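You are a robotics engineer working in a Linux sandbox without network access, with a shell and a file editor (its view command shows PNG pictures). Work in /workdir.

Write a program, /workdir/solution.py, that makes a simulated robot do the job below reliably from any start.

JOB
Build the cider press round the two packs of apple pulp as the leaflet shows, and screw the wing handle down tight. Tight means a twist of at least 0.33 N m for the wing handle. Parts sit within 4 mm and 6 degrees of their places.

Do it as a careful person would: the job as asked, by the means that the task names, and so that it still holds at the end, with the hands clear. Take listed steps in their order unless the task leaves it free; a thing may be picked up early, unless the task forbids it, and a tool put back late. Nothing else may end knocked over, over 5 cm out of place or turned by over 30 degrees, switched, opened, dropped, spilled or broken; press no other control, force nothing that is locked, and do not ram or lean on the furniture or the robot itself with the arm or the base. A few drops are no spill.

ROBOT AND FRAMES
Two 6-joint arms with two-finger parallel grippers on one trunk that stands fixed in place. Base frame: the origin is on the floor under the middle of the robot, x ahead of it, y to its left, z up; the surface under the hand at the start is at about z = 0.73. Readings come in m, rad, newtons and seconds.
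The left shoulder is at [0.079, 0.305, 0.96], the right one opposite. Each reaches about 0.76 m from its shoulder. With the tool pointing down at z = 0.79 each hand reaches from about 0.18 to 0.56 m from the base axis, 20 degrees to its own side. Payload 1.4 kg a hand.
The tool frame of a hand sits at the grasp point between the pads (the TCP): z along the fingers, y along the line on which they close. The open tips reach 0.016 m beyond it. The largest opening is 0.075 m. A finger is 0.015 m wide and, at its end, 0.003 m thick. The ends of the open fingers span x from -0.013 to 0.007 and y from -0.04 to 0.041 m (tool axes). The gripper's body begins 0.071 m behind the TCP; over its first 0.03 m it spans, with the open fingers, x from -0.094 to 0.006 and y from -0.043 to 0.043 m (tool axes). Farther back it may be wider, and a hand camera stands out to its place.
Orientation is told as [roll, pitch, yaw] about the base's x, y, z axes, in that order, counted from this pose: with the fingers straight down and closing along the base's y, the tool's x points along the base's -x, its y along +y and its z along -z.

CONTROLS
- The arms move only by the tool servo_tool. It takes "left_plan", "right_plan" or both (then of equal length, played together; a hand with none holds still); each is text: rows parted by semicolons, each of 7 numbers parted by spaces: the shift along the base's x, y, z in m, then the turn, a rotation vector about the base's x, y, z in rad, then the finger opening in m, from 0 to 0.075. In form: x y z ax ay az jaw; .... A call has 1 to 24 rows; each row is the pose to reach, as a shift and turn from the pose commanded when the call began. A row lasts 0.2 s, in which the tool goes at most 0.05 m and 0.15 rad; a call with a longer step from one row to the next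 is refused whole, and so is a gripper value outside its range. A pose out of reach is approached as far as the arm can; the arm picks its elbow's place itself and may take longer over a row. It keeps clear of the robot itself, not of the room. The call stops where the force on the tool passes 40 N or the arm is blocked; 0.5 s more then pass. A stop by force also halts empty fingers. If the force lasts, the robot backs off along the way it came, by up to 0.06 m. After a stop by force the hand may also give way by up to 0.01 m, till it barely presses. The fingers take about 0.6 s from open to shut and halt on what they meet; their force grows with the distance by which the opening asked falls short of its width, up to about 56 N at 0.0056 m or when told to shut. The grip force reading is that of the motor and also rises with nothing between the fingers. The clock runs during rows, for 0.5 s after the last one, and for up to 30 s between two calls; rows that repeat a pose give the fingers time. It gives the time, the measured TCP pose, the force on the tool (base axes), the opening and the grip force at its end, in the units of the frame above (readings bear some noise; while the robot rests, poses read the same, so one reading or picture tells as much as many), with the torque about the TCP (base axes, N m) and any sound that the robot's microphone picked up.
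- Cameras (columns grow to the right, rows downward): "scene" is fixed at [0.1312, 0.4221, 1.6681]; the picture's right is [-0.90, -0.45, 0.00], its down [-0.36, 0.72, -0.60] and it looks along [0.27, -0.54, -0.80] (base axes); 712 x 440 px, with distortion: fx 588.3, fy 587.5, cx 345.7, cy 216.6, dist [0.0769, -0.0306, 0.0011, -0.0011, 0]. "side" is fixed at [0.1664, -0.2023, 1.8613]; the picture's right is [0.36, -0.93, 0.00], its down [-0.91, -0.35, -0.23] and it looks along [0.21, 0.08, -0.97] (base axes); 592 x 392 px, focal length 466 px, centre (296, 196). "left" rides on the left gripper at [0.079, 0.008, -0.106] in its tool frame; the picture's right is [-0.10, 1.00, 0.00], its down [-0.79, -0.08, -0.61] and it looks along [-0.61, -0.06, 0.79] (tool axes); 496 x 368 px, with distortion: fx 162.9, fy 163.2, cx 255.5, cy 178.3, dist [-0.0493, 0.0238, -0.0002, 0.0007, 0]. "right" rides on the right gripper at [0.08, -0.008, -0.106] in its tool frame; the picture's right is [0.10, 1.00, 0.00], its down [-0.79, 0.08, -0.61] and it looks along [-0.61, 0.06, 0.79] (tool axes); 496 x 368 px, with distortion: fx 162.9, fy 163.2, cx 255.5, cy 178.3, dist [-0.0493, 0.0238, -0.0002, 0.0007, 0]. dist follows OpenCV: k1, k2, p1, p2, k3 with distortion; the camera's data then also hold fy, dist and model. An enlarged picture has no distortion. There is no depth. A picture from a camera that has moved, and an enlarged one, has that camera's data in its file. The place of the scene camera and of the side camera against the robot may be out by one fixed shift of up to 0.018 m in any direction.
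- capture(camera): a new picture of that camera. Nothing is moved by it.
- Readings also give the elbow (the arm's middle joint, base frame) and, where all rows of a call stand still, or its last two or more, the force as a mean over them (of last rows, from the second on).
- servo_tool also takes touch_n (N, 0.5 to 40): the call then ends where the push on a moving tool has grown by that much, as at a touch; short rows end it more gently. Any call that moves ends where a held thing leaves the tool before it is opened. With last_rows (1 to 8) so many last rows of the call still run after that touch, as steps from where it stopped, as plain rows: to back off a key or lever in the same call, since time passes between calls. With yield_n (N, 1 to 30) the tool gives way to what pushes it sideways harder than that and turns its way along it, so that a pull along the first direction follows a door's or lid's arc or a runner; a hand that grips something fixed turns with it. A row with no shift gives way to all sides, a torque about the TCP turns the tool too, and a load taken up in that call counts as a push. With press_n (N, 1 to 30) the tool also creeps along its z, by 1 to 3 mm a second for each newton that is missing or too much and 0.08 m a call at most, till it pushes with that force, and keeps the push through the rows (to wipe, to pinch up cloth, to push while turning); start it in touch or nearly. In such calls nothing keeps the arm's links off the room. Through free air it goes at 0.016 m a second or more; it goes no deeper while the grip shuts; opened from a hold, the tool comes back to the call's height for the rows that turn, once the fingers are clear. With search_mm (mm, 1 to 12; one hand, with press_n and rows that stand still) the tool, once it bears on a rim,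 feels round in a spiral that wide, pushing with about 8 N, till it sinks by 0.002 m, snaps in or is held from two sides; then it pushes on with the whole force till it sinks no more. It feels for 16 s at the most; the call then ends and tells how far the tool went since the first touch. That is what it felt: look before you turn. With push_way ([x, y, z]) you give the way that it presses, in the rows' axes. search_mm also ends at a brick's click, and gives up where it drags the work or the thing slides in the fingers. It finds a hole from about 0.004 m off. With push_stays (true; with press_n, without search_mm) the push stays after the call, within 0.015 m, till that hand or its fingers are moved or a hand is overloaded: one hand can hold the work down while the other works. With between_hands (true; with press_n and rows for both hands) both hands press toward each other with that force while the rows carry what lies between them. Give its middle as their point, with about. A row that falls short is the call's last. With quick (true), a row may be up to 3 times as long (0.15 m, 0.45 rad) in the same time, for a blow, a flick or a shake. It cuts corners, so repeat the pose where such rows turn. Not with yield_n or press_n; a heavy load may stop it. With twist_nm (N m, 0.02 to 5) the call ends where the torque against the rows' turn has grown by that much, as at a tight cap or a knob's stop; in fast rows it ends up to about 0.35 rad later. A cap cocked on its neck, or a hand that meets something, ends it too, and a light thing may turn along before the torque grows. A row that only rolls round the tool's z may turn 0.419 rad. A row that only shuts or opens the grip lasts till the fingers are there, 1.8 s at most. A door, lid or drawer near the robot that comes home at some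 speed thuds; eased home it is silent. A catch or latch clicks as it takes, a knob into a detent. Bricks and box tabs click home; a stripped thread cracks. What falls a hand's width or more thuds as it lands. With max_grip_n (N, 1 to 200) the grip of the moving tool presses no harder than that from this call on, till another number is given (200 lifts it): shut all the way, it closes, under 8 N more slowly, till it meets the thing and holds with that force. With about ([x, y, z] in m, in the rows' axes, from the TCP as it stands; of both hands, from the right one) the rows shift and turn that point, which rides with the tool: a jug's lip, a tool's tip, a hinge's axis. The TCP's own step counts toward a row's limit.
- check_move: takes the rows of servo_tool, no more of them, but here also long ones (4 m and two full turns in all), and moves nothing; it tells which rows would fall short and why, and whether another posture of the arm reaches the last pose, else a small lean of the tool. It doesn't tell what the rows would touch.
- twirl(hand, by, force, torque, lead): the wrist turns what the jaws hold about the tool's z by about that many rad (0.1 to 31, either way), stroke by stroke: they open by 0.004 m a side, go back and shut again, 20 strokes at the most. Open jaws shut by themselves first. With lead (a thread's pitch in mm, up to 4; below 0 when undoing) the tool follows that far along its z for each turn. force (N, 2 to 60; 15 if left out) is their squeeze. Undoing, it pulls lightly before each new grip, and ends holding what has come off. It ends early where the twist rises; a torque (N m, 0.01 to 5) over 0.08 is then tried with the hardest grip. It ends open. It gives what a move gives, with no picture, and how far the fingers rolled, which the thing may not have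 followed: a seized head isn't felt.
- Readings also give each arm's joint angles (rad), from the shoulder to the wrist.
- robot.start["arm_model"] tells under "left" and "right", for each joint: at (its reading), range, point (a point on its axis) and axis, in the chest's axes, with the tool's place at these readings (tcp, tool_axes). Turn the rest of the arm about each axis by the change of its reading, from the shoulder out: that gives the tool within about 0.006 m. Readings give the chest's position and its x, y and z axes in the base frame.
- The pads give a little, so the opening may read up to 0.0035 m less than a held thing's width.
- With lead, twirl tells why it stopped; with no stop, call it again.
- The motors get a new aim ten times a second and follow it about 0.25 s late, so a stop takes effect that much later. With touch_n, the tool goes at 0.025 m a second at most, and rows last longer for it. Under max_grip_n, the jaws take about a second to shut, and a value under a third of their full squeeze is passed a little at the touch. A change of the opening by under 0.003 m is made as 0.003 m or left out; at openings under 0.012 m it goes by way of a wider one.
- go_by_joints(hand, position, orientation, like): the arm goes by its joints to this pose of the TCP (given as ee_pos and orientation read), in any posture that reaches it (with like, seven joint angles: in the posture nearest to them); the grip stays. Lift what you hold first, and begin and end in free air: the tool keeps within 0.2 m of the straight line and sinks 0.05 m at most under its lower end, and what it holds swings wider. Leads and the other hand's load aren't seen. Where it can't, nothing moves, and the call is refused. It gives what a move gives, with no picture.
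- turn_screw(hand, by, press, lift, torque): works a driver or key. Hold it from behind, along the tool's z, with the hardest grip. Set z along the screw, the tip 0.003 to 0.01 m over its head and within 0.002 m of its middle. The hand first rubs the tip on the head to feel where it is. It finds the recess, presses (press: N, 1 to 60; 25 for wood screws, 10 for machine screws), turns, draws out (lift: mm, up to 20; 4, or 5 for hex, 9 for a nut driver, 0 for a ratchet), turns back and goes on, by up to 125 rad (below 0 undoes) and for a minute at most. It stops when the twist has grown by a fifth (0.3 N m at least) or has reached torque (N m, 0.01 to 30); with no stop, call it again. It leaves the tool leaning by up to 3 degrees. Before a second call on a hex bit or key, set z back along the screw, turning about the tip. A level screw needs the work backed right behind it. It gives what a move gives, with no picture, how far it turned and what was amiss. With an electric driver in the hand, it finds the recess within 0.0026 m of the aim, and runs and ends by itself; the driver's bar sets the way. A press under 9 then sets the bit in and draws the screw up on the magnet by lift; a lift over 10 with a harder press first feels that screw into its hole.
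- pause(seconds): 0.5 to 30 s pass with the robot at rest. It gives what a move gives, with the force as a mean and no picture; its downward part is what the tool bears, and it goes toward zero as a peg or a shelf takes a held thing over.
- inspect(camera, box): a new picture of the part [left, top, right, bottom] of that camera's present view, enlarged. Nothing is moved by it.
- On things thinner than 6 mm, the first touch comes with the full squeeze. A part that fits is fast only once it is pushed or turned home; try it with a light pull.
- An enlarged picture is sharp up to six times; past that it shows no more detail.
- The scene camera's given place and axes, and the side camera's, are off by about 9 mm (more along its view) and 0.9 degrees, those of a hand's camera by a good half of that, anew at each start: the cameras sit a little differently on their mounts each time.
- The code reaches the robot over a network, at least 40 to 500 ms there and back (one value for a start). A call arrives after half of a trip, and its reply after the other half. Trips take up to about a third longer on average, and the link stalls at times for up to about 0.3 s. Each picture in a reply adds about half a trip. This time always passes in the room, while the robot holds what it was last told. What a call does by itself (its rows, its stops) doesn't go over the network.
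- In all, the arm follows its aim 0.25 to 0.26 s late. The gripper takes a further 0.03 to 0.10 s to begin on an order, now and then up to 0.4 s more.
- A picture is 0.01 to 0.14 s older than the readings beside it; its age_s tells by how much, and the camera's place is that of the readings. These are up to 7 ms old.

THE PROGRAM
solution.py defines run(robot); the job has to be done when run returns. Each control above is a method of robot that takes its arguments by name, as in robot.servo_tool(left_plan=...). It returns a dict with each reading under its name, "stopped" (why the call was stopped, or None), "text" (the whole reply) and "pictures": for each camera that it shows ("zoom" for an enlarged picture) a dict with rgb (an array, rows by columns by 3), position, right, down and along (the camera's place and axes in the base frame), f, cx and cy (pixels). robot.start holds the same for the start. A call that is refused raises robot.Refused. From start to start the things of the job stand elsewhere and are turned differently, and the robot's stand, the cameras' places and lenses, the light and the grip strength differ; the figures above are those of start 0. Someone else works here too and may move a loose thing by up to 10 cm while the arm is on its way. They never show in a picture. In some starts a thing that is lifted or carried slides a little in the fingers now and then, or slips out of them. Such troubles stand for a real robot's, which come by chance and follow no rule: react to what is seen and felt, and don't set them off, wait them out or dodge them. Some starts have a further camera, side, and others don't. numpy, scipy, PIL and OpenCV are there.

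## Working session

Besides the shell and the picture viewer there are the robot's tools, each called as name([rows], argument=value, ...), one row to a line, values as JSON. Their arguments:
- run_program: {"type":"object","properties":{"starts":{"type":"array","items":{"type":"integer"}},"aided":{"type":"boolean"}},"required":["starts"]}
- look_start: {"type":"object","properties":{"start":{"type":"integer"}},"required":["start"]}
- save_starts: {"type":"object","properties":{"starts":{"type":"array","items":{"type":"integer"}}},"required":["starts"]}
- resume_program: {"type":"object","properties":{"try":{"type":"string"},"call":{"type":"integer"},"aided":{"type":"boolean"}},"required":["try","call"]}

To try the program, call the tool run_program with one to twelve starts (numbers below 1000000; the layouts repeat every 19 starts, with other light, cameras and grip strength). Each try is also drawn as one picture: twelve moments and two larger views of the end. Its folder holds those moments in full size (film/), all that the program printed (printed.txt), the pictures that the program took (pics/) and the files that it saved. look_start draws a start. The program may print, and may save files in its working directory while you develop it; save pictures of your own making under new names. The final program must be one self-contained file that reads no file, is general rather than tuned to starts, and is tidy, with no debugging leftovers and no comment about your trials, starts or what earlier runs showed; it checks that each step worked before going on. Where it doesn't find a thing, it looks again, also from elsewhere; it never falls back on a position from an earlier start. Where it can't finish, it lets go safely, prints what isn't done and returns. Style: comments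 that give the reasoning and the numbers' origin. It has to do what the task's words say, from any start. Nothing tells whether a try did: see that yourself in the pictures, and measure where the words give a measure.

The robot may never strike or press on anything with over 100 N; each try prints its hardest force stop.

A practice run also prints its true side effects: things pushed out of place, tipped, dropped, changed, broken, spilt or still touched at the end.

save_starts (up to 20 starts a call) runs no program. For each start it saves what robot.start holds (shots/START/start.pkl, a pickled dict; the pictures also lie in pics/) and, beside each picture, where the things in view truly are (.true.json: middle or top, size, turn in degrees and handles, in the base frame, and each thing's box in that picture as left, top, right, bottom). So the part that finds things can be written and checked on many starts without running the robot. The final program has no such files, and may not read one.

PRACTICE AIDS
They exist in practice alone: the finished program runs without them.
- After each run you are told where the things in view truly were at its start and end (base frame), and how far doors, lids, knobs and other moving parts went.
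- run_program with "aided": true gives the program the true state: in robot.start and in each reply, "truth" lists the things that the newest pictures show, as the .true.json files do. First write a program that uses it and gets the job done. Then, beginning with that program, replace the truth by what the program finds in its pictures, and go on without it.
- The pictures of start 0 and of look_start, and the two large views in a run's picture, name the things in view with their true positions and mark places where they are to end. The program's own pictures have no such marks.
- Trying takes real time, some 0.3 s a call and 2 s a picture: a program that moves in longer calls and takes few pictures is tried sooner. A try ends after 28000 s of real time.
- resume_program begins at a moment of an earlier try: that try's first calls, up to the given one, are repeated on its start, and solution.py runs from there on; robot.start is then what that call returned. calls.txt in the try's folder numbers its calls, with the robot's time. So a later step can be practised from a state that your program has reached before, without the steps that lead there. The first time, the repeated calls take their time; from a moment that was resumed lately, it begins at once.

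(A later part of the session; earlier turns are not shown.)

```bash
cd /workdir; cat src/i_cell.py src/l_plan.py
```

```text
# ------------------------------------------------------------- the workplace
class Thing(Frame):
    def __init__(self, belief, kind, parent, local, spread):
        super().__init__(belief, parent, local, spread)
        self.kind, self.fitted = kind, False

    @property
    def shape(self):
        return self.kind.shape

    @property
    def name(self):
        return self.kind.name

    @property
    def middle(self):
        return apply(self.T, self.shape.middle)


class Cell:
    """The robot, its cameras and the things before it, as far as they are known."""

    def __init__(self, robot):
        self.robot, self.belief, self.kinds = robot, Belief(), part_kinds()
        self.arms = {hand: Arm(robot, self.belief, hand) for hand in SIDE}
        self.cameras = {name: Camera(self.belief, name, picture, self.arms.get(name))
                        for name, picture in robot.start["pictures"].items()}
        self.things, self.pan = [], None
        # The table, and the plate and post of the robot's own stand.
        self.fixtures = [(box_shape(0.17, 1.2, -1.2, 1.2, 0.6, TABLE_Z, step=0.5), np.eye(4)),
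                         (box_shape(-0.2, 0.168, -0.428, 0.428, 0.8, 0.883, step=0.02), np.eye(4)),
                         (box_shape(-0.17, -0.07, -0.05, 0.05, 0.875, 1.7, step=0.03), np.eye(4))]

    def add(self, kind, parent, local, spread):
        self.things.append(Thing(self.belief, self.kinds[kind], parent, local, spread))
        return self.things[-1]

    def forget(self, thing):
        self.things.remove(thing)
        self.belief.retire(thing)

    @contextlib.contextmanager
    def keeping_over(self, pts):
        """For the while, have the hands keep out of the box round the points."""
        self.fixtures.append((box_shape(*np.c_[pts.min(0), pts.max(0)].ravel(), step=0.1), np.eye(4)))
        try:
            yield
        finally:
            del self.fixtures[-1]

    def other(self, arm):
        return next(a for a in self.arms.values() if a is not arm)

    def boards(self):
        return [t for t in self.things if t.name in ("board", "rack", "full rack")]

    def rack(self):
        return next(t for t in self.things if t.name == "rack")

    def front(self):
        """The table begins at about this x: 50 to 70 mm before the boards."""
        return min((apply(t.T, t.shape.corners)[:, 0].min() for t in self.boards()), default=0.24) - 0.06

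    def screens(self, camera, but=None):
        """All that may hide something from a camera or in a shot, in its frame."""
        bodies = [(t.shape, t.T) for t in self.things if t is not but and not isinstance(t.parent, Arm)]
        bodies += camera.robot_then if isinstance(camera, Shot) else self.robot_before(camera)
        to_camera = inv(camera.T)
        return [(shape, to_camera @ T) for shape, T, *owner in bodies + self.fixtures[1:3] if owner != [but]]

    def robot_before(self, camera):
        """The arms and what they hold, but for the camera's own housing."""
        bodies = [(arm.held.shape, arm.held.T, arm.held) for arm in self.arms.values() if arm.held]
        for arm in self.arms.values():
            bodies += [body for body in arm.bodies() if not (arm is camera.parent and body[0] is STALK)]
        return bodies

    def hidden(self, camera, pts):
        """Which of the points the arms hide from a camera, or hid in a shot."""
        rays = pts - camera.T[:3, 3]
        ranges = np.linalg.norm(rays, axis=1)
        bodies = camera.robot_then if isinstance(camera, Shot) else self.robot_before(camera)
        depths = [shape.depth(apply(inv(T), camera.T[:3, 3]), rays / ranges[:, None] @ T[:3, :3]) for shape, T, *_ in bodies]
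        return np.min(depths, 0) < ranges

    def shoot(self, camera, pts=None):
        """Take a picture, enlarged round the points if there are any; None if they are out of view."""
        if pts is None:
            reply = self.robot.capture(camera=camera.name)
        elif box := camera.box_round(pts):
            reply = self.robot.inspect(camera=camera.name, box=box)
        else:
            return None
        return Shot(camera, next(iter(reply["pictures"].values())), self.robot_before(camera))

    def try_fit(self, shot, thing):
        """Fit a thing to a shot; None if too little of it would be in view."""
        X, screens = inv(shot.T) @ thing.T, self.screens(shot, thing)
        outline = Outline(shot.view, thing.shape, X, screens)
        if outline.share.sum() < 3:
            return None
        prior = self.belief.spread(thing, shot) + np.diag(spread6(0.3, 0.1) ** 2)
        fit = match(shot.view, outline, X, prior, thing.kind.rough)
        if np.abs(apply(fit.pose, thing.shape.corners) - apply(X, thing.shape.corners)).max() > 0.006:
            # So far from where it was expected, other edges of it are in view.
            outline = Outline(shot.view, thing.shape, fit.pose, screens)
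            if outline.share.sum() >= 3:
                fit = Fit(shot.view, outline, X, prior, thing.kind.rough, twist_of(inv(X) @ fit.pose), [3, 2, 1])
        fit.good = fit.quality > (0.5 if thing.name == "pan" else 0.4) and fit.surprise < 40
        return fit

    def track(self, shot, thing):
        """Fit a thing to a shot, and take the result in if it is good."""
        fit = self.try_fit(shot, thing)
        if fit and fit.good:
            self.belief.fuse(thing, shot, fit.pose, fit.info, fit.pull)
        return fit

    def reconcile(self, thing, shots):
        """Track a thing in all the shots, beginning with the one whose fit the others bear out best; returns the fits."""
        def fits(order):
            return [fit for shot in order if (fit := self.track(shot, thing))]

        def merit(order):
            with self.belief.trial():
                return sum(fit.merit for fit in fits(order))

        return fits(max((shots[k:] + shots[:k] for k in range(len(shots))), key=merit, default=[]))

    @contextlib.contextmanager
    def all_views(self, pts, marks):
        """Shots of the points from every camera, each with the `marks` tracked in it."""
        shots = [shot for camera in self.cameras.values() if (shot := self.shoot(camera, pts))]
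        for shot, mark in itertools.product(shots, marks):
            self.track(shot, mark)
        yield shots
        for shot in shots:
            self.belief.retire(shot)

    def choose_turn(self, thing, shots, turns):
        """Turn a thing about its z by the one of `turns` (degrees) in which it suits the shots best."""
        def merit(T):
            thing.local = T
            return sum(fit.merit for shot in shots if (fit := self.try_fit(shot, thing)))

        thing.local = max([thing.local @ pose(rz(a * DEG)) for a in turns], key=merit)

    def look(self, camera, things, pts=None):
        """Take a picture round `pts` (or round the things) and track the things in turn."""
        shot = self.shoot(camera, np.vstack([apply(t.T, t.shape.points) for t in things]) if pts is None else pts)
        if shot is None:
            return {}
        fits = {thing: self.track(shot, thing) for thing in things}
        self.belief.retire(shot)
        return {thing: fit for thing, fit in fits.items() if fit}

    def measure(self, thing, base, point, enough):
        """Look from the cameras that tell most, till `point` of a thing is known against `base` to `enough` (m).

        Returns the fits of the thing.
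        """
        near = apply(base.T, base.shape.points) if isinstance(base, Thing) else np.zeros((0, 3))
        near = near[np.linalg.norm(near - apply(thing.T, point), axis=1) < 0.07]
        pts = np.vstack([apply(thing.T, thing.shape.points), near])
        things = [t for t in (base, thing) if isinstance(t, Thing)]
        cameras, fits = list(self.cameras.values()), []

        def doubt(cov):
            H = adjoint(pose(None, -point)) @ self.belief.relation(thing, base)
            spread = H @ cov @ H.T
            return math.sqrt(np.trace(spread[:3, :3]) + 0.025 ** 2 * np.trace(spread[3:, 3:]))

        def promise(camera):
            box, cov = camera.box_round(pts), self.belief.cov
            for t in things if box else ():
                X = inv(camera.T) @ t.T
                outline = Outline(camera.lens.enlarged(box), t.shape, X, self.screens(camera, t), 150)
                if outline.share.sum() >= 3:
                    H, info = self.belief.relation(t, camera), outline.promise(X, t.kind.rough)
                    PH = cov @ H.T
                    cov = cov - PH @ np.linalg.solve(np.eye(6) + info @ H @ PH, info) @ PH.T
            return doubt(cov)

        while cameras and len(fits) < 3:
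            now, outlook = doubt(self.belief.cov), [promise(camera) for camera in cameras]
            # A fit to the wrong edges may pass as good, but hardly twice, and never as very good.
            sure = sum(1 + (fit.quality > 0.55) for fit in fits if fit.good) >= 2
            if sure and (now < enough or min(outlook) > 0.88 * now):
                break
            fit = self.look(cameras.pop(int(np.argmin(outlook))), things, pts).get(thing)
            fits += [fit] if fit else []
        return fits

    def find_fingers(self, arm):
        """A hand's camera sits some millimetres off its given place: measure that on the fingers."""
        camera, jaws = self.cameras[arm.hand], finger_shape([1, -1], arm.opening)
        shot = self.shoot(camera, apply(arm.T, jaws.edges[jaws.edges[:, 14] < 2, :3]))
        self.belief.retire(shot)
        X = inv(camera.T) @ arm.T
        prior = self.belief.spread(arm, camera) + np.diag(spread6(0.3, 0.1) ** 2)
        fit = match(shot.view, Outline(shot.view, jaws, X), X, prior, 0.0004)
        if fit.quality > 0.45:
            self.belief.fuse(arm, camera, fit.pose, fit.info, fit.pull)
        return fit.quality > 0.45

    def obstacles(self, arm=None, skip=()):
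        """What `arm` must keep clear of; with no arm, all that stays where it is."""
        bodies = [(t.shape, t.T) for t in self.things if t not in skip and not isinstance(t.parent, Arm)]
        if arm:
            other = self.other(arm)
            bodies += other.bodies() + ([(other.held.shape, other.held.T)] if other.held else [])
        return bodies + self.fixtures


# ------------------------------------------------------------------ planning
STRETCH = 0.25    # rad of reserve; with less, the arm is so nearly stretched that it pushes hard for a small error


class Seat:
    """Where a part belongs, as a pose in the pan's frame.

    `entry` is the height over that pose at which the part meets what guides it,
    and `drops` are the heights from which it may be let go.
    """

    def __init__(self, name, z, entry, drops, yaw=0.0, out=0.0):
        self.name, self.entry, self.drops = name, entry, drops
        self.local = pose(rz(yaw), rz(yaw) @ [out, 0, z])
        # It arrives over its place, and a little farther out if it has to stand beside something.
        self.aside = 0.012 * self.local[:3, 0] * (name in ("pack", "stave", "plate"))
        self.rise = 0.014 + (SPINDLE_TOP - z if name == "hoop" else entry)


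def leaflet_steps():
    """The seats of the leaflet's steps 2 to 8. Heights follow from stacking the parts on the pan's floor."""
    walls, hoop, plates = SLOT_TOP - PAN_FLOOR, PAN_FLOOR + STAVE[2] - HOOP_LIP, PAN_FLOOR + PACK_H
    block = plates + PLATE_H
    collar = block + BLOCK_H
    return [[Seat("pack", PAN_FLOOR, walls, [0.001, 0.005], a) for a in (0, math.pi)],
            [Seat("stave", PAN_FLOOR, walls, [0.001, 0.005, 0.009], (k + 0.5) * math.pi / 4, SLOT_R) for k in range(8)],
            [Seat("hoop", hoop, HOOP_LIP, [0.001, 0.005])],
            [Seat("plate", plates, hoop + HOOP_H - plates, [0.001, 0.004, 0.007, 0.012], a) for a in (0, math.pi)],
            [Seat("block", block, SPINDLE_TOP - block, [0.001, 0.008, 0.016])],
            [Seat("collar", collar, SPINDLE_TOP - collar, [0.001, 0.008, 0.016])],
            [Seat("wing", SPINDLE_TOP - 0.005, 0.005, [0.0])]]


def tightness(gaps):
    """The cost of passing that close to something; the hands are known to about a millimetre."""
    return np.where(gaps > 0.001, 2 * (1 - gaps / 0.008) ** 2, np.inf)


class Station:
    """A place where a part is taken or left, and what each arm's grips cost there.

    The part has the pose `local` in `base` (None: the base frame), or any of its
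    `turns` from there. It comes and goes by way of the shift `lift`, and may be
    let go from the heights `drops`; at the height `entry` it meets what guides it. At
    first only the arm's reach is reckoned with; `examine` then tells what the obstacles leave.
    """

    def __init__(self, thing, base, local, obstacles, lift, drops=(0.0,), tolls=0.0, turns=None, entry=0.0, seat=None):
        self.thing, self.base, self.local, self.entry, self.seat = thing, base, local, entry, seat
        self.obstacles, self.lift, self.drops = obstacles, lift, drops
        self.turns = thing.kind.turns if turns is None else turns
        self.tolls = np.broadcast_to(tolls, len(self.turns))
        self.tools, self.widths, self.tables, self.ways = thing.kind.tools, thing.kind.widths, {}, {}

    def as_held(self, arm):
        """The call of an arm that has the part in its fingers already; None if that grip won't do here."""
        station = copy.copy(self)
        station.tools, station.widths = inv(self.thing.local)[None], np.array([arm.opening + 0.001])
        station.tables, station.ways = {}, {}
        station.examine(arm)
        return Call(station, arm, 0) if np.isfinite(station.costs(arm)[0]) else None

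    @property
    def T(self):
        return self.base.T @ self.local if self.base else self.local

    def table(self, arm):
        """The costs [turn, grip]."""
        if arm not in self.tables:
            tools = (self.T @ self.turns)[:, None] @ self.tools
            reserve = np.minimum(arm.solve(tools)[1], arm.solve(shifted(tools, self.lift))[1])
            lowest = (tools[..., 2, :3] @ HAND_HULL.T).min(2) + tools[..., 2, 3] + self.drops[-1]
            reserve[(tools[..., 2, 2] > 0.3) | (lowest < TABLE_Z + 0.004)] = 0
            costs = 2 * np.maximum(1 - reserve / 0.35, 0) ** 2 + 20 * np.maximum(0.15 - reserve, 0) + self.tolls[:, None]
            self.tables[arm] = np.where(reserve > 0.05, costs, np.inf)
        return self.tables[arm]

    def costs(self, arm):
        # The obstacles are likely to add something.
        return self.table(arm).min(0) + 0.4 * (arm not in self.ways)

    def examine(self, arm):
        """Find for each grip the best opening, height of release and way off, and what they cost."""
        table = self.table(arm)
        turn, grip = np.nonzero(np.isfinite(table))
        tools, widths = self.T @ self.turns[turn] @ self.tools[grip], self.widths[grip]

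        def cost_of(rows, shifts, openings, part_stays=True):
            costs, parts = np.zeros(len(rows)), self.T @ self.turns[turn[rows]]
            for shift in shifts:
                q, reserve = arm.solve(shifted(tools[rows], shift))
                costs[reserve < 0.03] = np.inf
                if (left := np.isfinite(costs)).any():
                    gaps = arm.room(q[left], openings[left], self.obstacles, 0.008)
                    for shape, poses in hand_bodies(arm.tool_at(q[left]), openings[left]) * part_stays:
                        gaps = np.minimum(gaps, clearance(shape, poses, self.thing.shape, parts[left], 0.008))
                    costs[left] = np.maximum(costs[left], tightness(gaps))
            return costs

        best, drop, opening = np.full(len(grip), np.inf), np.zeros(len(grip)), widths.copy()
        rows = np.arange(len(grip))
        rows = rows[np.isfinite(cost_of(rows, [self.drops[-1] * UP], widths + 0.007))]
        for height, (spare, extra) in itertools.product(self.drops, ((0.022, 0), (0.013, 0.1), (0.007, 0.2))):
            todo = rows[best[rows] > extra + 60 * height]
            wide = np.minimum(widths[todo] + spare, 0.075)
            costs = cost_of(todo, [height * UP], wide) + extra + 60 * height
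            better = costs < best[todo]
            best[todo[better]], drop[todo[better]], opening[todo[better]] = costs[better], height, wide[better]
        best[rows] += 0.5 * cost_of(rows, [self.lift[2] * UP / 2, self.lift], widths[rows], False)
        # Open fingers come and go along themselves, or from above.
        passage, off = np.full(len(grip), np.inf), np.zeros((len(grip), 3))
        for extra, way in ((0, -0.05 * tools[:, :3, 2]), (0.15, np.tile(0.045 * UP, (len(grip), 1)))):
            todo = np.nonzero(np.isfinite(best) & (passage > extra))[0]
            low = drop[todo, None] * UP
            costs = 0.5 * cost_of(todo, [low + s * way[todo] for s in (0.25, 0.55, 1)], opening[todo]) + extra
            better = todo[costs < passage[todo]]
            passage[todo], off[better] = np.minimum(costs, passage[todo]), way[better]
        table[turn, grip] += best + passage
        self.ways[arm] = {key: way for key, *way in zip(zip(turn, grip), drop, opening, off)}


def screwed(T, axis, angles):
    """The pose or poses T, turned down the thread round the point `axis` by each of the angles."""
    return np.array([shifted(turned(np.eye(4), -a * UP, axis), -PITCH * a / (2 * math.pi) * UP) @ T for a in angles])


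class Thread(Station):
    """A place of the wing handle on the spindle; a grip is the better the farther the arm can follow it round."""

    def table(self, arm):
        if arm not in self.tables:
            table, tools = super().table(arm), (self.T @ self.turns)[:, None] @ self.tools
            free = arm.solve(screwed(tools, self.T[:3, 3], np.arange(0, 91, 15) * DEG))[1] > STRETCH
            table += np.tensordot([3, 2, 1, 0.5, 0.4, 0.2, 0.2], 1 - np.cumprod(free, 0), 1)
        return self.tables[arm]


class Call:
    """An arm's call at a station with one of the part's grips."""

    def __init__(self, station, arm, grip):
        turn = station.table(arm)[:, grip].argmin()
        self.station, self.arm, self.turn = station, arm, station.turns[turn]
        self.grip, self.width, self.cost = station.tools[grip], station.widths[grip], station.costs(arm)[grip]
        self.drop, self.opening, self.off = station.ways[arm][turn, grip]

    @property
    def T(self):
        """The part's pose."""
        return self.station.T @ self.turn

    def tool(self, shift):
        """The tool's pose with the part, as it is held, at `shift` from its place."""
        return shifted(self.T, shift) @ inv(self.station.thing.local)

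    def height(self):
        return self.station.thing.middle[2] - apply(self.T, self.station.thing.shape.middle)[2]

    def postures(self):
        """The arm's postures at the station, lifted from it, and clear of it."""
        return self.arm.solve(shifted(self.T @ self.grip, [np.zeros(3), self.station.lift, self.off, self.off + 0.05 * UP]))[0]


def lift_of(cell, thing, T):
    """The shift that frees a part at the pose T: from the ground, from a groove or slot, or from the spindle."""
    place = apply(inv(cell.pan.T), T[:3, 3])
    if thing.name in ("hoop", "block", "collar", "wing") and norm(place[:2]) < 0.05:
        return UP * max(0.025, SPINDLE_TOP + 0.014 - place[2])
    return UP * (0.04 if thing.name == "stave" else 0.025)


def fallen(thing):
    return tilt_of(thing.T) > 35 * DEG


def way_out(cell, thing):
    """The shift that frees a part where it is: straight up, unless something lies over it."""
    ways = np.array([lift_of(cell, thing, thing.T)] + [rz(a * DEG) @ [0.06, 0, z] for z in (0.04, 0.012) for a in range(0, 360, 20)])
    poses = shifted(thing.T, ways[:, None] * np.linspace(0.15, 1, 7)[:, None]).reshape(-1, 4, 4)
    gaps = room([(thing.shape, poses)], cell.obstacles(skip=[thing]), 0.005).reshape(len(ways), -1)
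    return ways[0 if gaps[0].min() > -0.002 else np.argmax(3 * gaps.min(1) + gaps[:, -1])]


def source(cell, thing):
    """The station at which a thing now is; of one that has fallen over, either end may come out on top."""
    turns, lift = (thing.kind.alike, way_out(cell, thing)) if fallen(thing) else (None, lift_of(cell, thing, thing.T))
    return Station(thing, thing, np.eye(4), cell.obstacles(skip=[thing]), lift, turns=turns)


def goal(cell, thing, seat, obstacles, leeway=False):
    lift = seat.rise * UP + cell.pan.T[:3, :3] @ seat.aside
    sort, turns, tolls = Station, None, 0.0
    if seat.name == "wing":
        sort, turns = Thread, cell.kinds["collar"].turns
    if seat.name == "pack" and leeway:
        # The play round a pack allows a small turn and lean, which bring the wrist 2 cm nearer.
        leans = [(0, 0), (0, 3.5), (0, -3.5), (2, 3.5), (2, -3.5)]
        turns = np.array([turned(np.eye(4), [0, -lean * DEG, yaw * DEG], [0.025, 0, 0.06]) for lean, yaw in leans])
        tolls = [0, 1, 1, 1.5, 1.5]
    return sort(thing, cell.pan, seat.local, obstacles, lift, seat.drops, tolls, turns, seat.entry, seat)


def level_places(cell, kind, up, span):
    """Poses, each with its base, in which a part rests wholly on a board, or on the table between the boards."""
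    shape, rest, places = kind.shape, resting(kind.shape, up), []
    corners = np.vstack([apply(board.T, board.shape.corners)[:, :2] for board in cell.boards()])
    spots = level_grid((cell.front(), corners[:, 1].min()), corners.max(0), 0.015).reshape(-1, 2)
    for yaw in np.arange(0, span, 30):
        T = shifted(pose(rz(yaw * DEG)) @ rest, np.c_[spots, np.full(len(spots), TABLE_Z)])
        feet = apply(T, shape.points[apply(rest, shape.points)[:, 2] < 0.004])
        beyond = [(np.abs(apply(inv(board.T), feet))[..., :2] - board.shape.high[:2]).max(2) for board in cell.boards()]
        places.append((cell.pan, T[(np.min(beyond, (0, 2)) > 0.01) & (feet[..., 0].min(1) > cell.front() + 0.025)]))
        for board, out in zip(cell.boards(), beyond):
            # The wide hoop stands firmly even with a part of it over the edge.
            on = shifted(T[out.max(1) < (0.03 if kind.name == "hoop" else -0.003)], (board.T[2, 3] + BOARD - TABLE_Z) * UP)
            places.append((board, on[clearance(shape, shifted(on, 0.012 * UP), board.shape, board.T, 0.01) >= 0.01]))
    return places


def rests(cell, thing, obstacles, up=None, drops=(0.001,), toll=1.2):
    """Stations at which a part may be left on level ground with its direction `up` upward, or else upright as it came."""
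    grooved, up = up is None and thing.name == "stave", UP if up is None else up
    turns = thing.kind.alike[up @ thing.kind.alike[:, :3, :3] @ up > 0.999]
    if grooved:
        rack = cell.rack()
        places = [(rack, shifted(rack.T, [rack.T[:3, :3] @ [x, y, BOARD] for y in (-0.055, -0.02, 0.02, 0.055)])) for x in GROOVES]
    else:
        places = level_places(cell, thing.kind, up, 360 / len(turns))
    ground = [t.shape for t in cell.boards()] + [cell.fixtures[0][0]]
    stations, loose = [], [(shape, T) for shape, T in obstacles if shape not in ground]
    for base, poses in places:
        gaps = room([(thing.shape, poses)], loose, 0.03) if len(poses) else np.zeros(0)
        # The roomiest ones, some way apart.
        while len(gaps) and gaps.max() > 0.01:
            T = poses[gaps.argmax()]
            lift = lift_of(cell, thing, T)
            stations.append(Station(thing, base, inv(base.T) @ T, obstacles, lift, drops, toll, turns, RAIL_H * grooved))
            gaps[np.linalg.norm(poses[:, :3, 3] - T[:3, 3], axis=1) < (0.02 if grooved else 0.06)] = 0
    return stations


def cheapest(arms, starts, between, ends, stops):
    """The cheapest way from one of `starts` to one of `ends`, by up to `stops` of the stations `between`.

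    Returns its cost and its legs (station, station, arm, grip).
    """
    grips = starts[0].thing.kind.costs
    reached, best = [(0.0, [], station) for station in starts], (np.inf, [])
    for _ in range(stops + 1):
        onward = {}
        for arm in arms:
            leaving = np.array([cost + station.costs(arm) for cost, _, station in reached])
            first, held = leaving.argmin(0), leaving.min(0) + grips
            for station in between + ends:
                costs = held + station.costs(arm)
                grip = costs.argmin()
                if costs[grip] < onward.get(station, (np.inf,))[0]:
                    _, legs, before = reached[first[grip]]
                    onward[station] = costs[grip], legs + [(before, station, arm, grip)]
        best = min([best] + [onward[end] for end in ends if end in onward], key=lambda way: way[0])
        if not (reached := [(*onward[station], station) for station in between if station in onward]):
            break
    return best


def best_way(cell, things, seat):
    """The cost and the legs of the best way to bring one of the things to a seat."""
    arms, best = list(cell.arms.values()), (np.inf, [])
    # Unless it is settled which of them goes, each stays in the way.
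    obstacles = cell.obstacles(skip=things * (len(things) == 1))
    starts = [source(cell, thing) for thing in things]
    for stops in (0, 2):
        ends = [goal(cell, things[0], seat, obstacles, leeway=stops > 0)]
        between = rests(cell, things[0], obstacles) if stops else []
        if stops and len(things) == 1 and fallen(things[0]):
            # It may first have to be laid down again, turned another way.
            up = things[0].T[2, :3]
            between += rests(cell, things[0], obstacles, np.sign(up) * (np.abs(up) == np.abs(up).max()), (0.002, 0.007))
            if things[0].name == "stave":
                # The wrist can't always roll far enough for a groove; on its end alone a stave falls if it leans by 4 degrees.
                between += rests(cell, things[0], obstacles, UP, (0.0,), 3.0)
        for _ in range(120):
            cost, legs = cheapest(arms, starts, between, ends, stops)
            unsure = [(station, arm) for *stations, arm, _ in legs for station in stations if arm not in station.ways]
            if not unsure:
                best = cost, legs
                break
            station, arm = min(unsure, key=lambda one: one[0] in between)
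            station.examine(arm)
        # Setting down costs more than this.
        if best[0] < 3.5:
            break
    return best


def plan(cell, things, seat, begun):
    """The next leg, as two calls, on the way of one of the things to a seat; None if there is none.

    What lies in the seat has to go first. What is `begun` or has been dropped goes first if it can; else the others make room for it.
    """
    entering = shifted(cell.pan.T @ seat.local, np.outer([0, seat.rise], UP))
    things = [t for t in things if clearance(t.shape, entering, t.shape, t.T, 0.001).min() < 0] or things
    things = [t for t in things if not on_flat_side(t)]
    urgent = [t for t in things if t is begun or (t.name == "stave" and fallen(t))]
    others = [t for t in things if t not in urgent]
    for groups in ([[t] for t in urgent], [others] * (len(others) > 1), [[t] for t in others]):
        _, legs = min((best_way(cell, group, seat) for group in groups), key=lambda way: way[0], default=(0, []))
        if legs:
            first, second, arm, grip = legs[0]
            second.thing = first.thing
            return Call(first, arm, grip), Call(second, arm, grip)
    return None


def stave_order(cell, seats):
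    """The last stave must go where there is room between all the others, and so on backward."""
    stave = next(t for t in cell.things if t.name == "stave" and not t.fitted)
    order, left = [], list(seats)
    while left:
        costs = []
        for seat in left:
            others = [(stave.shape, cell.pan.T @ other.local) for other in left if other is not seat]
            station = goal(cell, stave, seat, cell.obstacles() + others)
            for arm in cell.arms.values():
                station.examine(arm)
            costs.append(min((station.costs(arm) + stave.kind.costs).min() for arm in cell.arms.values()))
        easy = [left[k] for k in np.argsort(costs) if costs[k] <= min(costs) + 0.5]
        order, left = easy[::-1] + order, [seat for seat in left if seat not in easy]
    return order
```

```bash
cd /workdir; cat src/m_work.py src/z_job.py
```

```text
# ------------------------------------------------------------------ handling
WEIGHTS = {"pack": 2.7, "stave": 0.4, "hoop": 1.8, "plate": 0.5, "block": 0.6, "collar": 1.1, "wing": 2.4}    # N


def support(fits):
    """The share of good ones among the fits; one that saw little of the thing counts less."""
    return np.average([0] + [fit.good for fit in fits], weights=[0.1] + [min(fit.stretches, 20) for fit in fits])


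class Worker:
    """Takes, carries and seats parts."""

    def __init__(self, cell, scout):
        self.cell, self.scout, self.width, self.doubtful = cell, scout, 0.0, []

    def shows(self, thing, base, point, enough, wider=False):
        """Measure a thing against `base`; returns whether it shows where it should, or with `wider` near there."""
        if (there := support(self.cell.measure(thing, base, point, enough)) > 0.45) or not wider:
            return there
        thing.loosen(spread6(6, 8), pose(None, thing.middle))
        pts = thing.middle + 1.4 * (apply(thing.T, thing.shape.points) - thing.middle)
        with self.cell.all_views(pts, [base] * isinstance(base, Thing)) as shots:
            return support(self.cell.reconcile(thing, shots)) > 0.55

    def make_room(self, arm, postures, pts):
        """Have the other arm out of the way of an arm's postures, with its camera on the points."""
        cell, other = self.cell, self.cell.other(arm)
        shun = [(shape, T) for shape, poses in arm.bodies(postures, np.full(len(postures), 0.075)) for T in poses]
        frames = other.stand @ links(other.hand, other.q[None])
        if (other.room(other.q[None], 0.075, shun, 0.03)[0] < 0.03 or shadow(cell, frames, pts)[0] > 0.2
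                or sight(cell.cameras[other.hand], frames, pts)[0].min() == 0):
            park(cell, other, pts, shun)

    def set_fingers(self, arm, opening):
        """Change the opening, first drawing the hand away if the fingers would sweep over something."""
        if abs(arm.opening - opening) < 0.002:
            return
        sweep = np.linspace(arm.opening, opening, 4)
        for back, up in ((0, 0), (0, 0.03), (0.03, 0.03), (0, 0.06), (0.05, 0.06), (0.08, 0.1)):
            T = shifted(arm.T, [-back, 0, up])
            q, reserve = arm.solve(T)
            if reserve > 0.02 and arm.room(np.tile(q, (4, 1)), sweep, self.cell.obstacles(arm), 0.006).min() >= 0.006:
                if up:
                    travel(self.cell, arm, T)
                break
        arm.fingers(opening)

    def holds(self, arm):
        # The pads give by up to 3.5 mm, and packs are lumpy.
        return max(self.width - 0.008, 0.3 * self.width) < arm.opening < self.width + 0.005

    def grasp(self, call):
        """Close the fingers on a part."""
        arm, thing, grip = call.arm, call.station.thing, call.grip
        thing.relabel(call.turn)
        self.set_fingers(arm, call.opening)
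        travel(self.cell, arm, shifted(thing.T @ grip, call.off))
        for share, within in ((0.45, 0.002), (0, 0.0012)):
            thing.loosen(spread6([1.5, 1.5, 0.3], [0.3, 0.3, 1.5]), pose(None, thing.middle))
            if not self.shows(thing, arm, grip[:3, 3], within):
                raise Trouble(f"the {thing.name} is not where it was")
            arm.settle(shifted(thing.T @ grip, share * call.off), within)
        self.width = call.width
        arm.fingers(0)
        if not self.holds(arm):
            arm.fingers(call.opening)
            arm.line(shifted(arm.T, call.off))
            raise Trouble(f"the fingers have missed the {thing.name}")

    def take(self, call):
        cell, arm, thing, grip = self.cell, call.arm, call.station.thing, call.grip
        self.grasp(call)
        # Closing, the pads have centred the part and turned it flat against them, unless they meet it aslant.
        thing.attach(arm)
        thing.loosen(spread6([1, 4, 1], [4, 2, 4]), arm.T)
        A, rough, aslant = adjoint(inv(grip)), 1 + 1000 * thing.kind.rough, np.abs(grip[:3, 1]).max() < 0.99
        firm = 1 / spread6([4, 0.4 * rough, 4], np.array([0.6 * rough, 6, 0.6 * rough]) + 4 * aslant) ** 2
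        cell.belief.fuse(thing, arm, inv(grip), A.T @ np.diag(firm) @ A)
        arm.held, arm.load = thing, (WEIGHTS[thing.name], apply(thing.local, thing.shape.middle))
        arm.line(shifted(arm.T, call.station.lift), 0.008)

    def in_hand(self, call, base, enough):
        """Measure the held part against `base`; returns the call as it suits the way the part now sits."""
        arm, thing = call.arm, call.arm.held
        # It may have slid between the pads, or turned about the line on which they close.
        thing.loosen(spread6([1.5, 0.1, 1.5], [0.3, 2, 0.3]), arm.T)
        if not (self.holds(arm) and self.shows(thing, base, thing.shape.middle * [1, 1, 0], enough, wider=True)):
            raise Trouble(f"the {thing.name} is not in the fingers as it was")
        shift, turn = gap(inv(thing.local), call.grip)
        if norm(shift) > 0.003 or norm(turn) > 3 * DEG:
            call = call.station.as_held(arm)
        if call is None:
            raise Trouble(f"the {thing.name} has shifted too far in the fingers")
        return call

    def carry(self, call):
        """Bring the held part over its place."""
        call = self.in_hand(call, call.arm, 0.002)
        travel(self.cell, call.arm, call.tool(call.station.lift))
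        return self.in_hand(call, call.station.base, 0.001)

    def lower(self, call, height, steer):
        """Lower the held part to `height` over its place; returns if it got there.

        If it catches, it is pushed and shaken a little, and `steer`, the aim's offset, is changed against its error.
        """
        arm, foot, push = call.arm, call.arm.held.shape.middle * [1, 1, 0], 0.0
        for k, radius in enumerate((0, 0, 0.0015, 0.003, 0)):
            if call.height() < height + 0.002:
                break
            # The joints' friction holds the hand back by some millimetres, so it is then asked to go deeper.
            depth = height - 0.003 * k
            if k > 1 or (k and call.height() > height + 0.005):
                # A lower aim alone would bend the wrist and cock the part, so the push is put in as a force.
                depth, push = call.height() - 0.002, 1.5 * k
                if 0 < call.station.entry < call.height() + 0.002:
                    # It stands on the rim, where it slides only under a light push.
                    push = 1.0
                    steer[:2] -= np.clip((apply(arm.held.T, foot) - apply(call.T, foot))[:2] / 2, -0.0015, 0.0015)
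            aim = arm.aim_for(call.tool(steer + depth * UP), -push * UP, apply(arm.held.local, foot))
            circle = [shifted(aim, radius * rz(a)[:, 0]) for a in np.arange(9) * math.pi / 4] if radius else []
            arm.move([*circle, aim], 0.004)
        there = call.height() < height + 0.002
        if push:
            arm.move([arm.aim_for(call.tool(steer + call.height() * UP))], 0.008)
        return there

    def put(self, call, careful=True):
        """Set the held part down in its place, and let go; with care, only as long as it shows in the fingers."""
        arm, thing, seat, base = call.arm, call.arm.held, call.station.seat, call.station.base
        foot, entry, steer = thing.shape.middle * [1, 1, 0], max(call.station.entry, call.drop), np.zeros(3)
        for _ in range(4):
            arm.settle(call.tool((entry + 0.006) * UP), 0.0012, apply(thing.local, foot))
            with contextlib.suppress(*[Trouble] * (not careful)):
                call = self.in_hand(call, base, 0.0005 if call.station.entry else 0.0015)
            arm.settle(call.tool((entry + 0.004) * UP), 0.0007, apply(thing.local, foot))
            arm.trim -= arm.stale_trim()
            if all(self.lower(call, height - 0.001, steer) for height in (max(entry - 0.006, call.drop), call.drop)):
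                if seat and seat.name == "wing":
                    self.start_thread(call)
                return self.let_go(call)
            arm.line(call.tool((entry + 0.008) * UP), 0.008)
            # What it caught on stands loose, and may have been pushed.
            base.loosen(spread6([2, 2, 0], [0, 0, 0.5]))
            steer *= 0.5
        raise Trouble(f"the {thing.name} won't go home")

    def start_thread(self, call):
        """Press the held wing handle on the spindle, and turn it by up to a quarter so that the thread takes."""
        arm, hub = call.arm, apply(call.arm.held.local, [0, 0, 0])
        stroke = screwed(arm.T, self.cell.pan.T[:3, 3], np.arange(0, 91, 5) * DEG)
        q, reserve = arm.solve(stroke)
        free = (reserve > STRETCH) & (arm.room(q, call.opening, self.cell.obstacles(arm), 0.004) > 0.002)
        stroke = stroke[:1 + np.cumprod(free[1:]).sum()]
        for tools in (stroke[:1], stroke):
            arm.move([arm.aim_for(T, -5 * UP, hub) for T in tools], 0.012)
        arm.move([arm.aim_for(arm.T)], 0.004)
        call.off = stroke[-1, :3, :3] @ stroke[0, :3, :3].T @ call.off

    def let_go(self, call):
        arm, thing = call.arm, call.arm.held
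        # Relieved of the weight, the arm would spring up.
        before = arm.aim_for(arm.T)
        arm.load = 0.0, np.zeros(3)
        arm.move([arm.aim_for(arm.T) @ inv(before) @ arm.aim], 0.008)
        fall = call.height()
        arm.release()
        thing.local = shifted(thing.T, -fall * UP)
        thing.loosen(spread6(1.5, 1.5))
        arm.fingers(call.opening)
        arm.retrim()
        arm.line(shifted(arm.T, call.off), 0.01)

    def misfit(self, thing, seat):
        """How far a part is from a seat, as a share of the 4 mm and 6 degrees that the job allows."""
        place = self.cell.pan.T @ seat.local
        if seat.name in ("collar", "wing"):
            turn = tilt_of(thing.T)
        else:
            turn = min(norm(gap(place @ T, thing.T)[1]) for T in thing.kind.turns)
        return max(norm(thing.middle - apply(place, thing.shape.middle)) / 0.004, turn / (6 * DEG))

    def lift_clear(self, arm):
        """Draw the held part straight up, if it is still between others, in a slot or on the spindle."""
        thing = arm.held
        if room([(thing.shape, thing.T[None])], self.cell.obstacles(arm), 0.004)[0] < 0.004:
            with contextlib.suppress(Trouble):
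                arm.line(shifted(arm.T, lift_of(self.cell, thing, thing.T)), 0.008)

    def set_down(self, arm):
        """Get rid of the held part at a free place: upright if the grip allows, else just as it is held."""
        cell, thing = self.cell, arm.held
        for up, drops in ((None, (0.001, 0.005)), (thing.T[2, :3], (0.002, 0.01, 0.025))):
            calls = [station.as_held(arm) for station in rests(cell, thing, cell.obstacles(), up, drops)]
            for call in sorted(filter(None, calls), key=lambda call: call.cost)[:3]:
                with contextlib.suppress(Trouble):
                    if arm.held and self.holds(arm):
                        travel(cell, arm, call.tool(call.station.lift))
                        self.put(call, careful=False)
            if not (arm.held and self.holds(arm)):
                return
        # With no way to a free place, it is left on whatever is right below.
        q, reserve = arm.solve(tools := shifted(arm.T, np.outer(np.arange(0, -0.3, -0.003), UP)))
        free = (reserve > 0.02) & (arm.room(q, arm.opening, cell.obstacles(arm), 0.002, (thing.shape, thing.local)) > 0.001)
        with contextlib.suppress(Trouble):
            arm.line(tools[np.cumprod(free[1:]).sum()], 0.008)
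        arm.fingers(arm.opening + 0.012)

    def withdraw(self, arm):
        """Raise the hand over all that may stand on the table."""
        up = max(0.04, TABLE_Z + 0.16 - arm.T[2, 3])
        for back in (0, 0.04, 0.08, 0.12, -0.04):
            with contextlib.suppress(Trouble):
                return travel(self.cell, arm, shifted(arm.T, [-back, 0, up]))

    def whereabouts(self, thing):
        """Look at a part that has been let go, and search for it if it isn't there; returns the part."""
        cell = self.cell
        # The pan and the boards stand loose, and may have been nudged.
        for base in (cell.pan, *cell.boards()):
            base.loosen(spread6([0.3, 0.3, 0], [0, 0, 0.15]))
        return thing if self.shows(thing, cell.pan, thing.shape.middle, 0.0007, wider=True) else find_again(self.scout, thing)

    def recover(self, arm, thing):
        """After a mishap, empty the hand and draw it away."""
        if arm.held and self.holds(arm):
            self.lift_clear(arm)
            self.set_down(arm)
        arm.release()
        self.withdraw(arm)

    def move_on(self, first, second):
        """Take a part from one call to the other; returns the part, wherever it has got to."""
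        arm, thing, ends, places = first.arm, first.station.thing, [first.postures(), second.postures()], [first.T, second.T]
        try:
            self.make_room(arm, np.vstack([*ends, np.linspace(ends[0][1], ends[1][1], 6)]), apply(second.T, thing.shape.corners))
            self.take(first)
            self.put(self.carry(second))
        except Trouble:
            thing.kind.mistrust(first.grip)
            self.recover(arm, thing)
            return find_again(self.scout, thing, places)
        return self.whereabouts(thing)

    def stand_up(self, pack):
        """Give a pack on its flat side the next of the pushes that stand it up; returns it."""
        cell = self.cell
        way, arm, R = best_righting(cell, pack)
        tools, board = way.tools(R), way.board
        try:
            self.make_room(arm, arm.solve(tools)[0], apply(pack.T, pack.shape.corners))
            self.set_fingers(arm, 0)
            travel(cell, arm, shifted(tools[0], 0.03 * UP))
            if not self.shows(pack, arm, way.spot, 0.002) or norm(pack.middle - apply(way.course[0], pack.shape.middle)) > 0.004:
                return pack
            arm.settle(tools[0], 0.002)
            pack.reset(None, way.poses[-1], spread6(3, 3))
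            way.push(arm, R)
            arm.line(tools[-1], 0.008)
        except Trouble:
            pack.loosen(spread6(3, 3))
        self.withdraw(arm)
        # The board is loose, and may have slid a little with all that stands on it.
        for thing in cell.things:
            if thing not in (pack, board) and (np.abs(apply(inv(board.T), thing.middle)) < board.shape.high)[:2].all():
                thing.attach(board)
        board.loosen(spread6([3, 3, 0], [0, 0, 1]))
        cell.measure(board, cell.pan, board.shape.middle, 0.002)
        return pack

    def fill(self, seat):
        """Bring a part to a seat, by as many legs and tries as it takes; returns the part."""
        cell, part, misfit, near_misses = self.cell, None, np.inf, 0
        for _ in range(16):
            loose = sorted((t for t in cell.things if t.name == seat.name and not t.fitted), key=lambda t: t is not part)
            if leg := plan(cell, loose, seat, part):
                part = self.move_on(*leg)
            elif misfit > 2 and (flat := [t for t in loose if on_flat_side(t)]):
                part = self.whereabouts(self.stand_up(flat[0]))
            else:
                break
            misfit = self.misfit(part, seat)
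            near_misses += misfit < 2
            # The cameras may be out by a fifth of what is allowed, but each new try is a risk, too.
            if misfit < 0.75 + 0.05 * near_misses or near_misses > 3:
                break
        if misfit > 2:
            raise Trouble(f"no {seat.name} could be brought to its place")
        if misfit > 1:
            self.doubtful.append(seat.name)
        part.fitted = True
        part.attach(cell.pan)
        return part


# ------------------------------------------------------------------- the job
def stand_clear(worker):
    """Set down whatever a hand still holds, and take both hands away from the press."""
    cell = worker.cell
    for arm in cell.arms.values():
        with contextlib.suppress(Trouble, cell.robot.Refused):
            if arm.held and worker.holds(arm):
                worker.set_down(arm)
            arm.release()
            if cell.pan:
                park(cell, arm, patch(cell.pan.T[:3, 3], 0.1, 0.1, 0.2))


def run(robot):
    cell = Cell(robot)
    worker = Worker(cell, Scout(cell))
    steps = leaflet_steps()
    try:
        worker.scout.set_out()
        while steps:
            seats = stave_order(cell, steps[0]) if steps[0][0].name == "stave" else steps[0]
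            for seat in seats:
                part = worker.fill(seat)
            if part.name == "wing":
                Handle(worker, part).screw_down()
            del steps[0]
        print("The press is built and the wing handle is tight.")
    except (Trouble, robot.Refused) as trouble:
        print(f"Stopped, as {trouble}. Not done: " + ", ".join(seats[0].name for seats in steps))
    if worker.doubtful:
        print("Not quite in place: " + ", ".join(worker.doubtful))
    stand_clear(worker)
```

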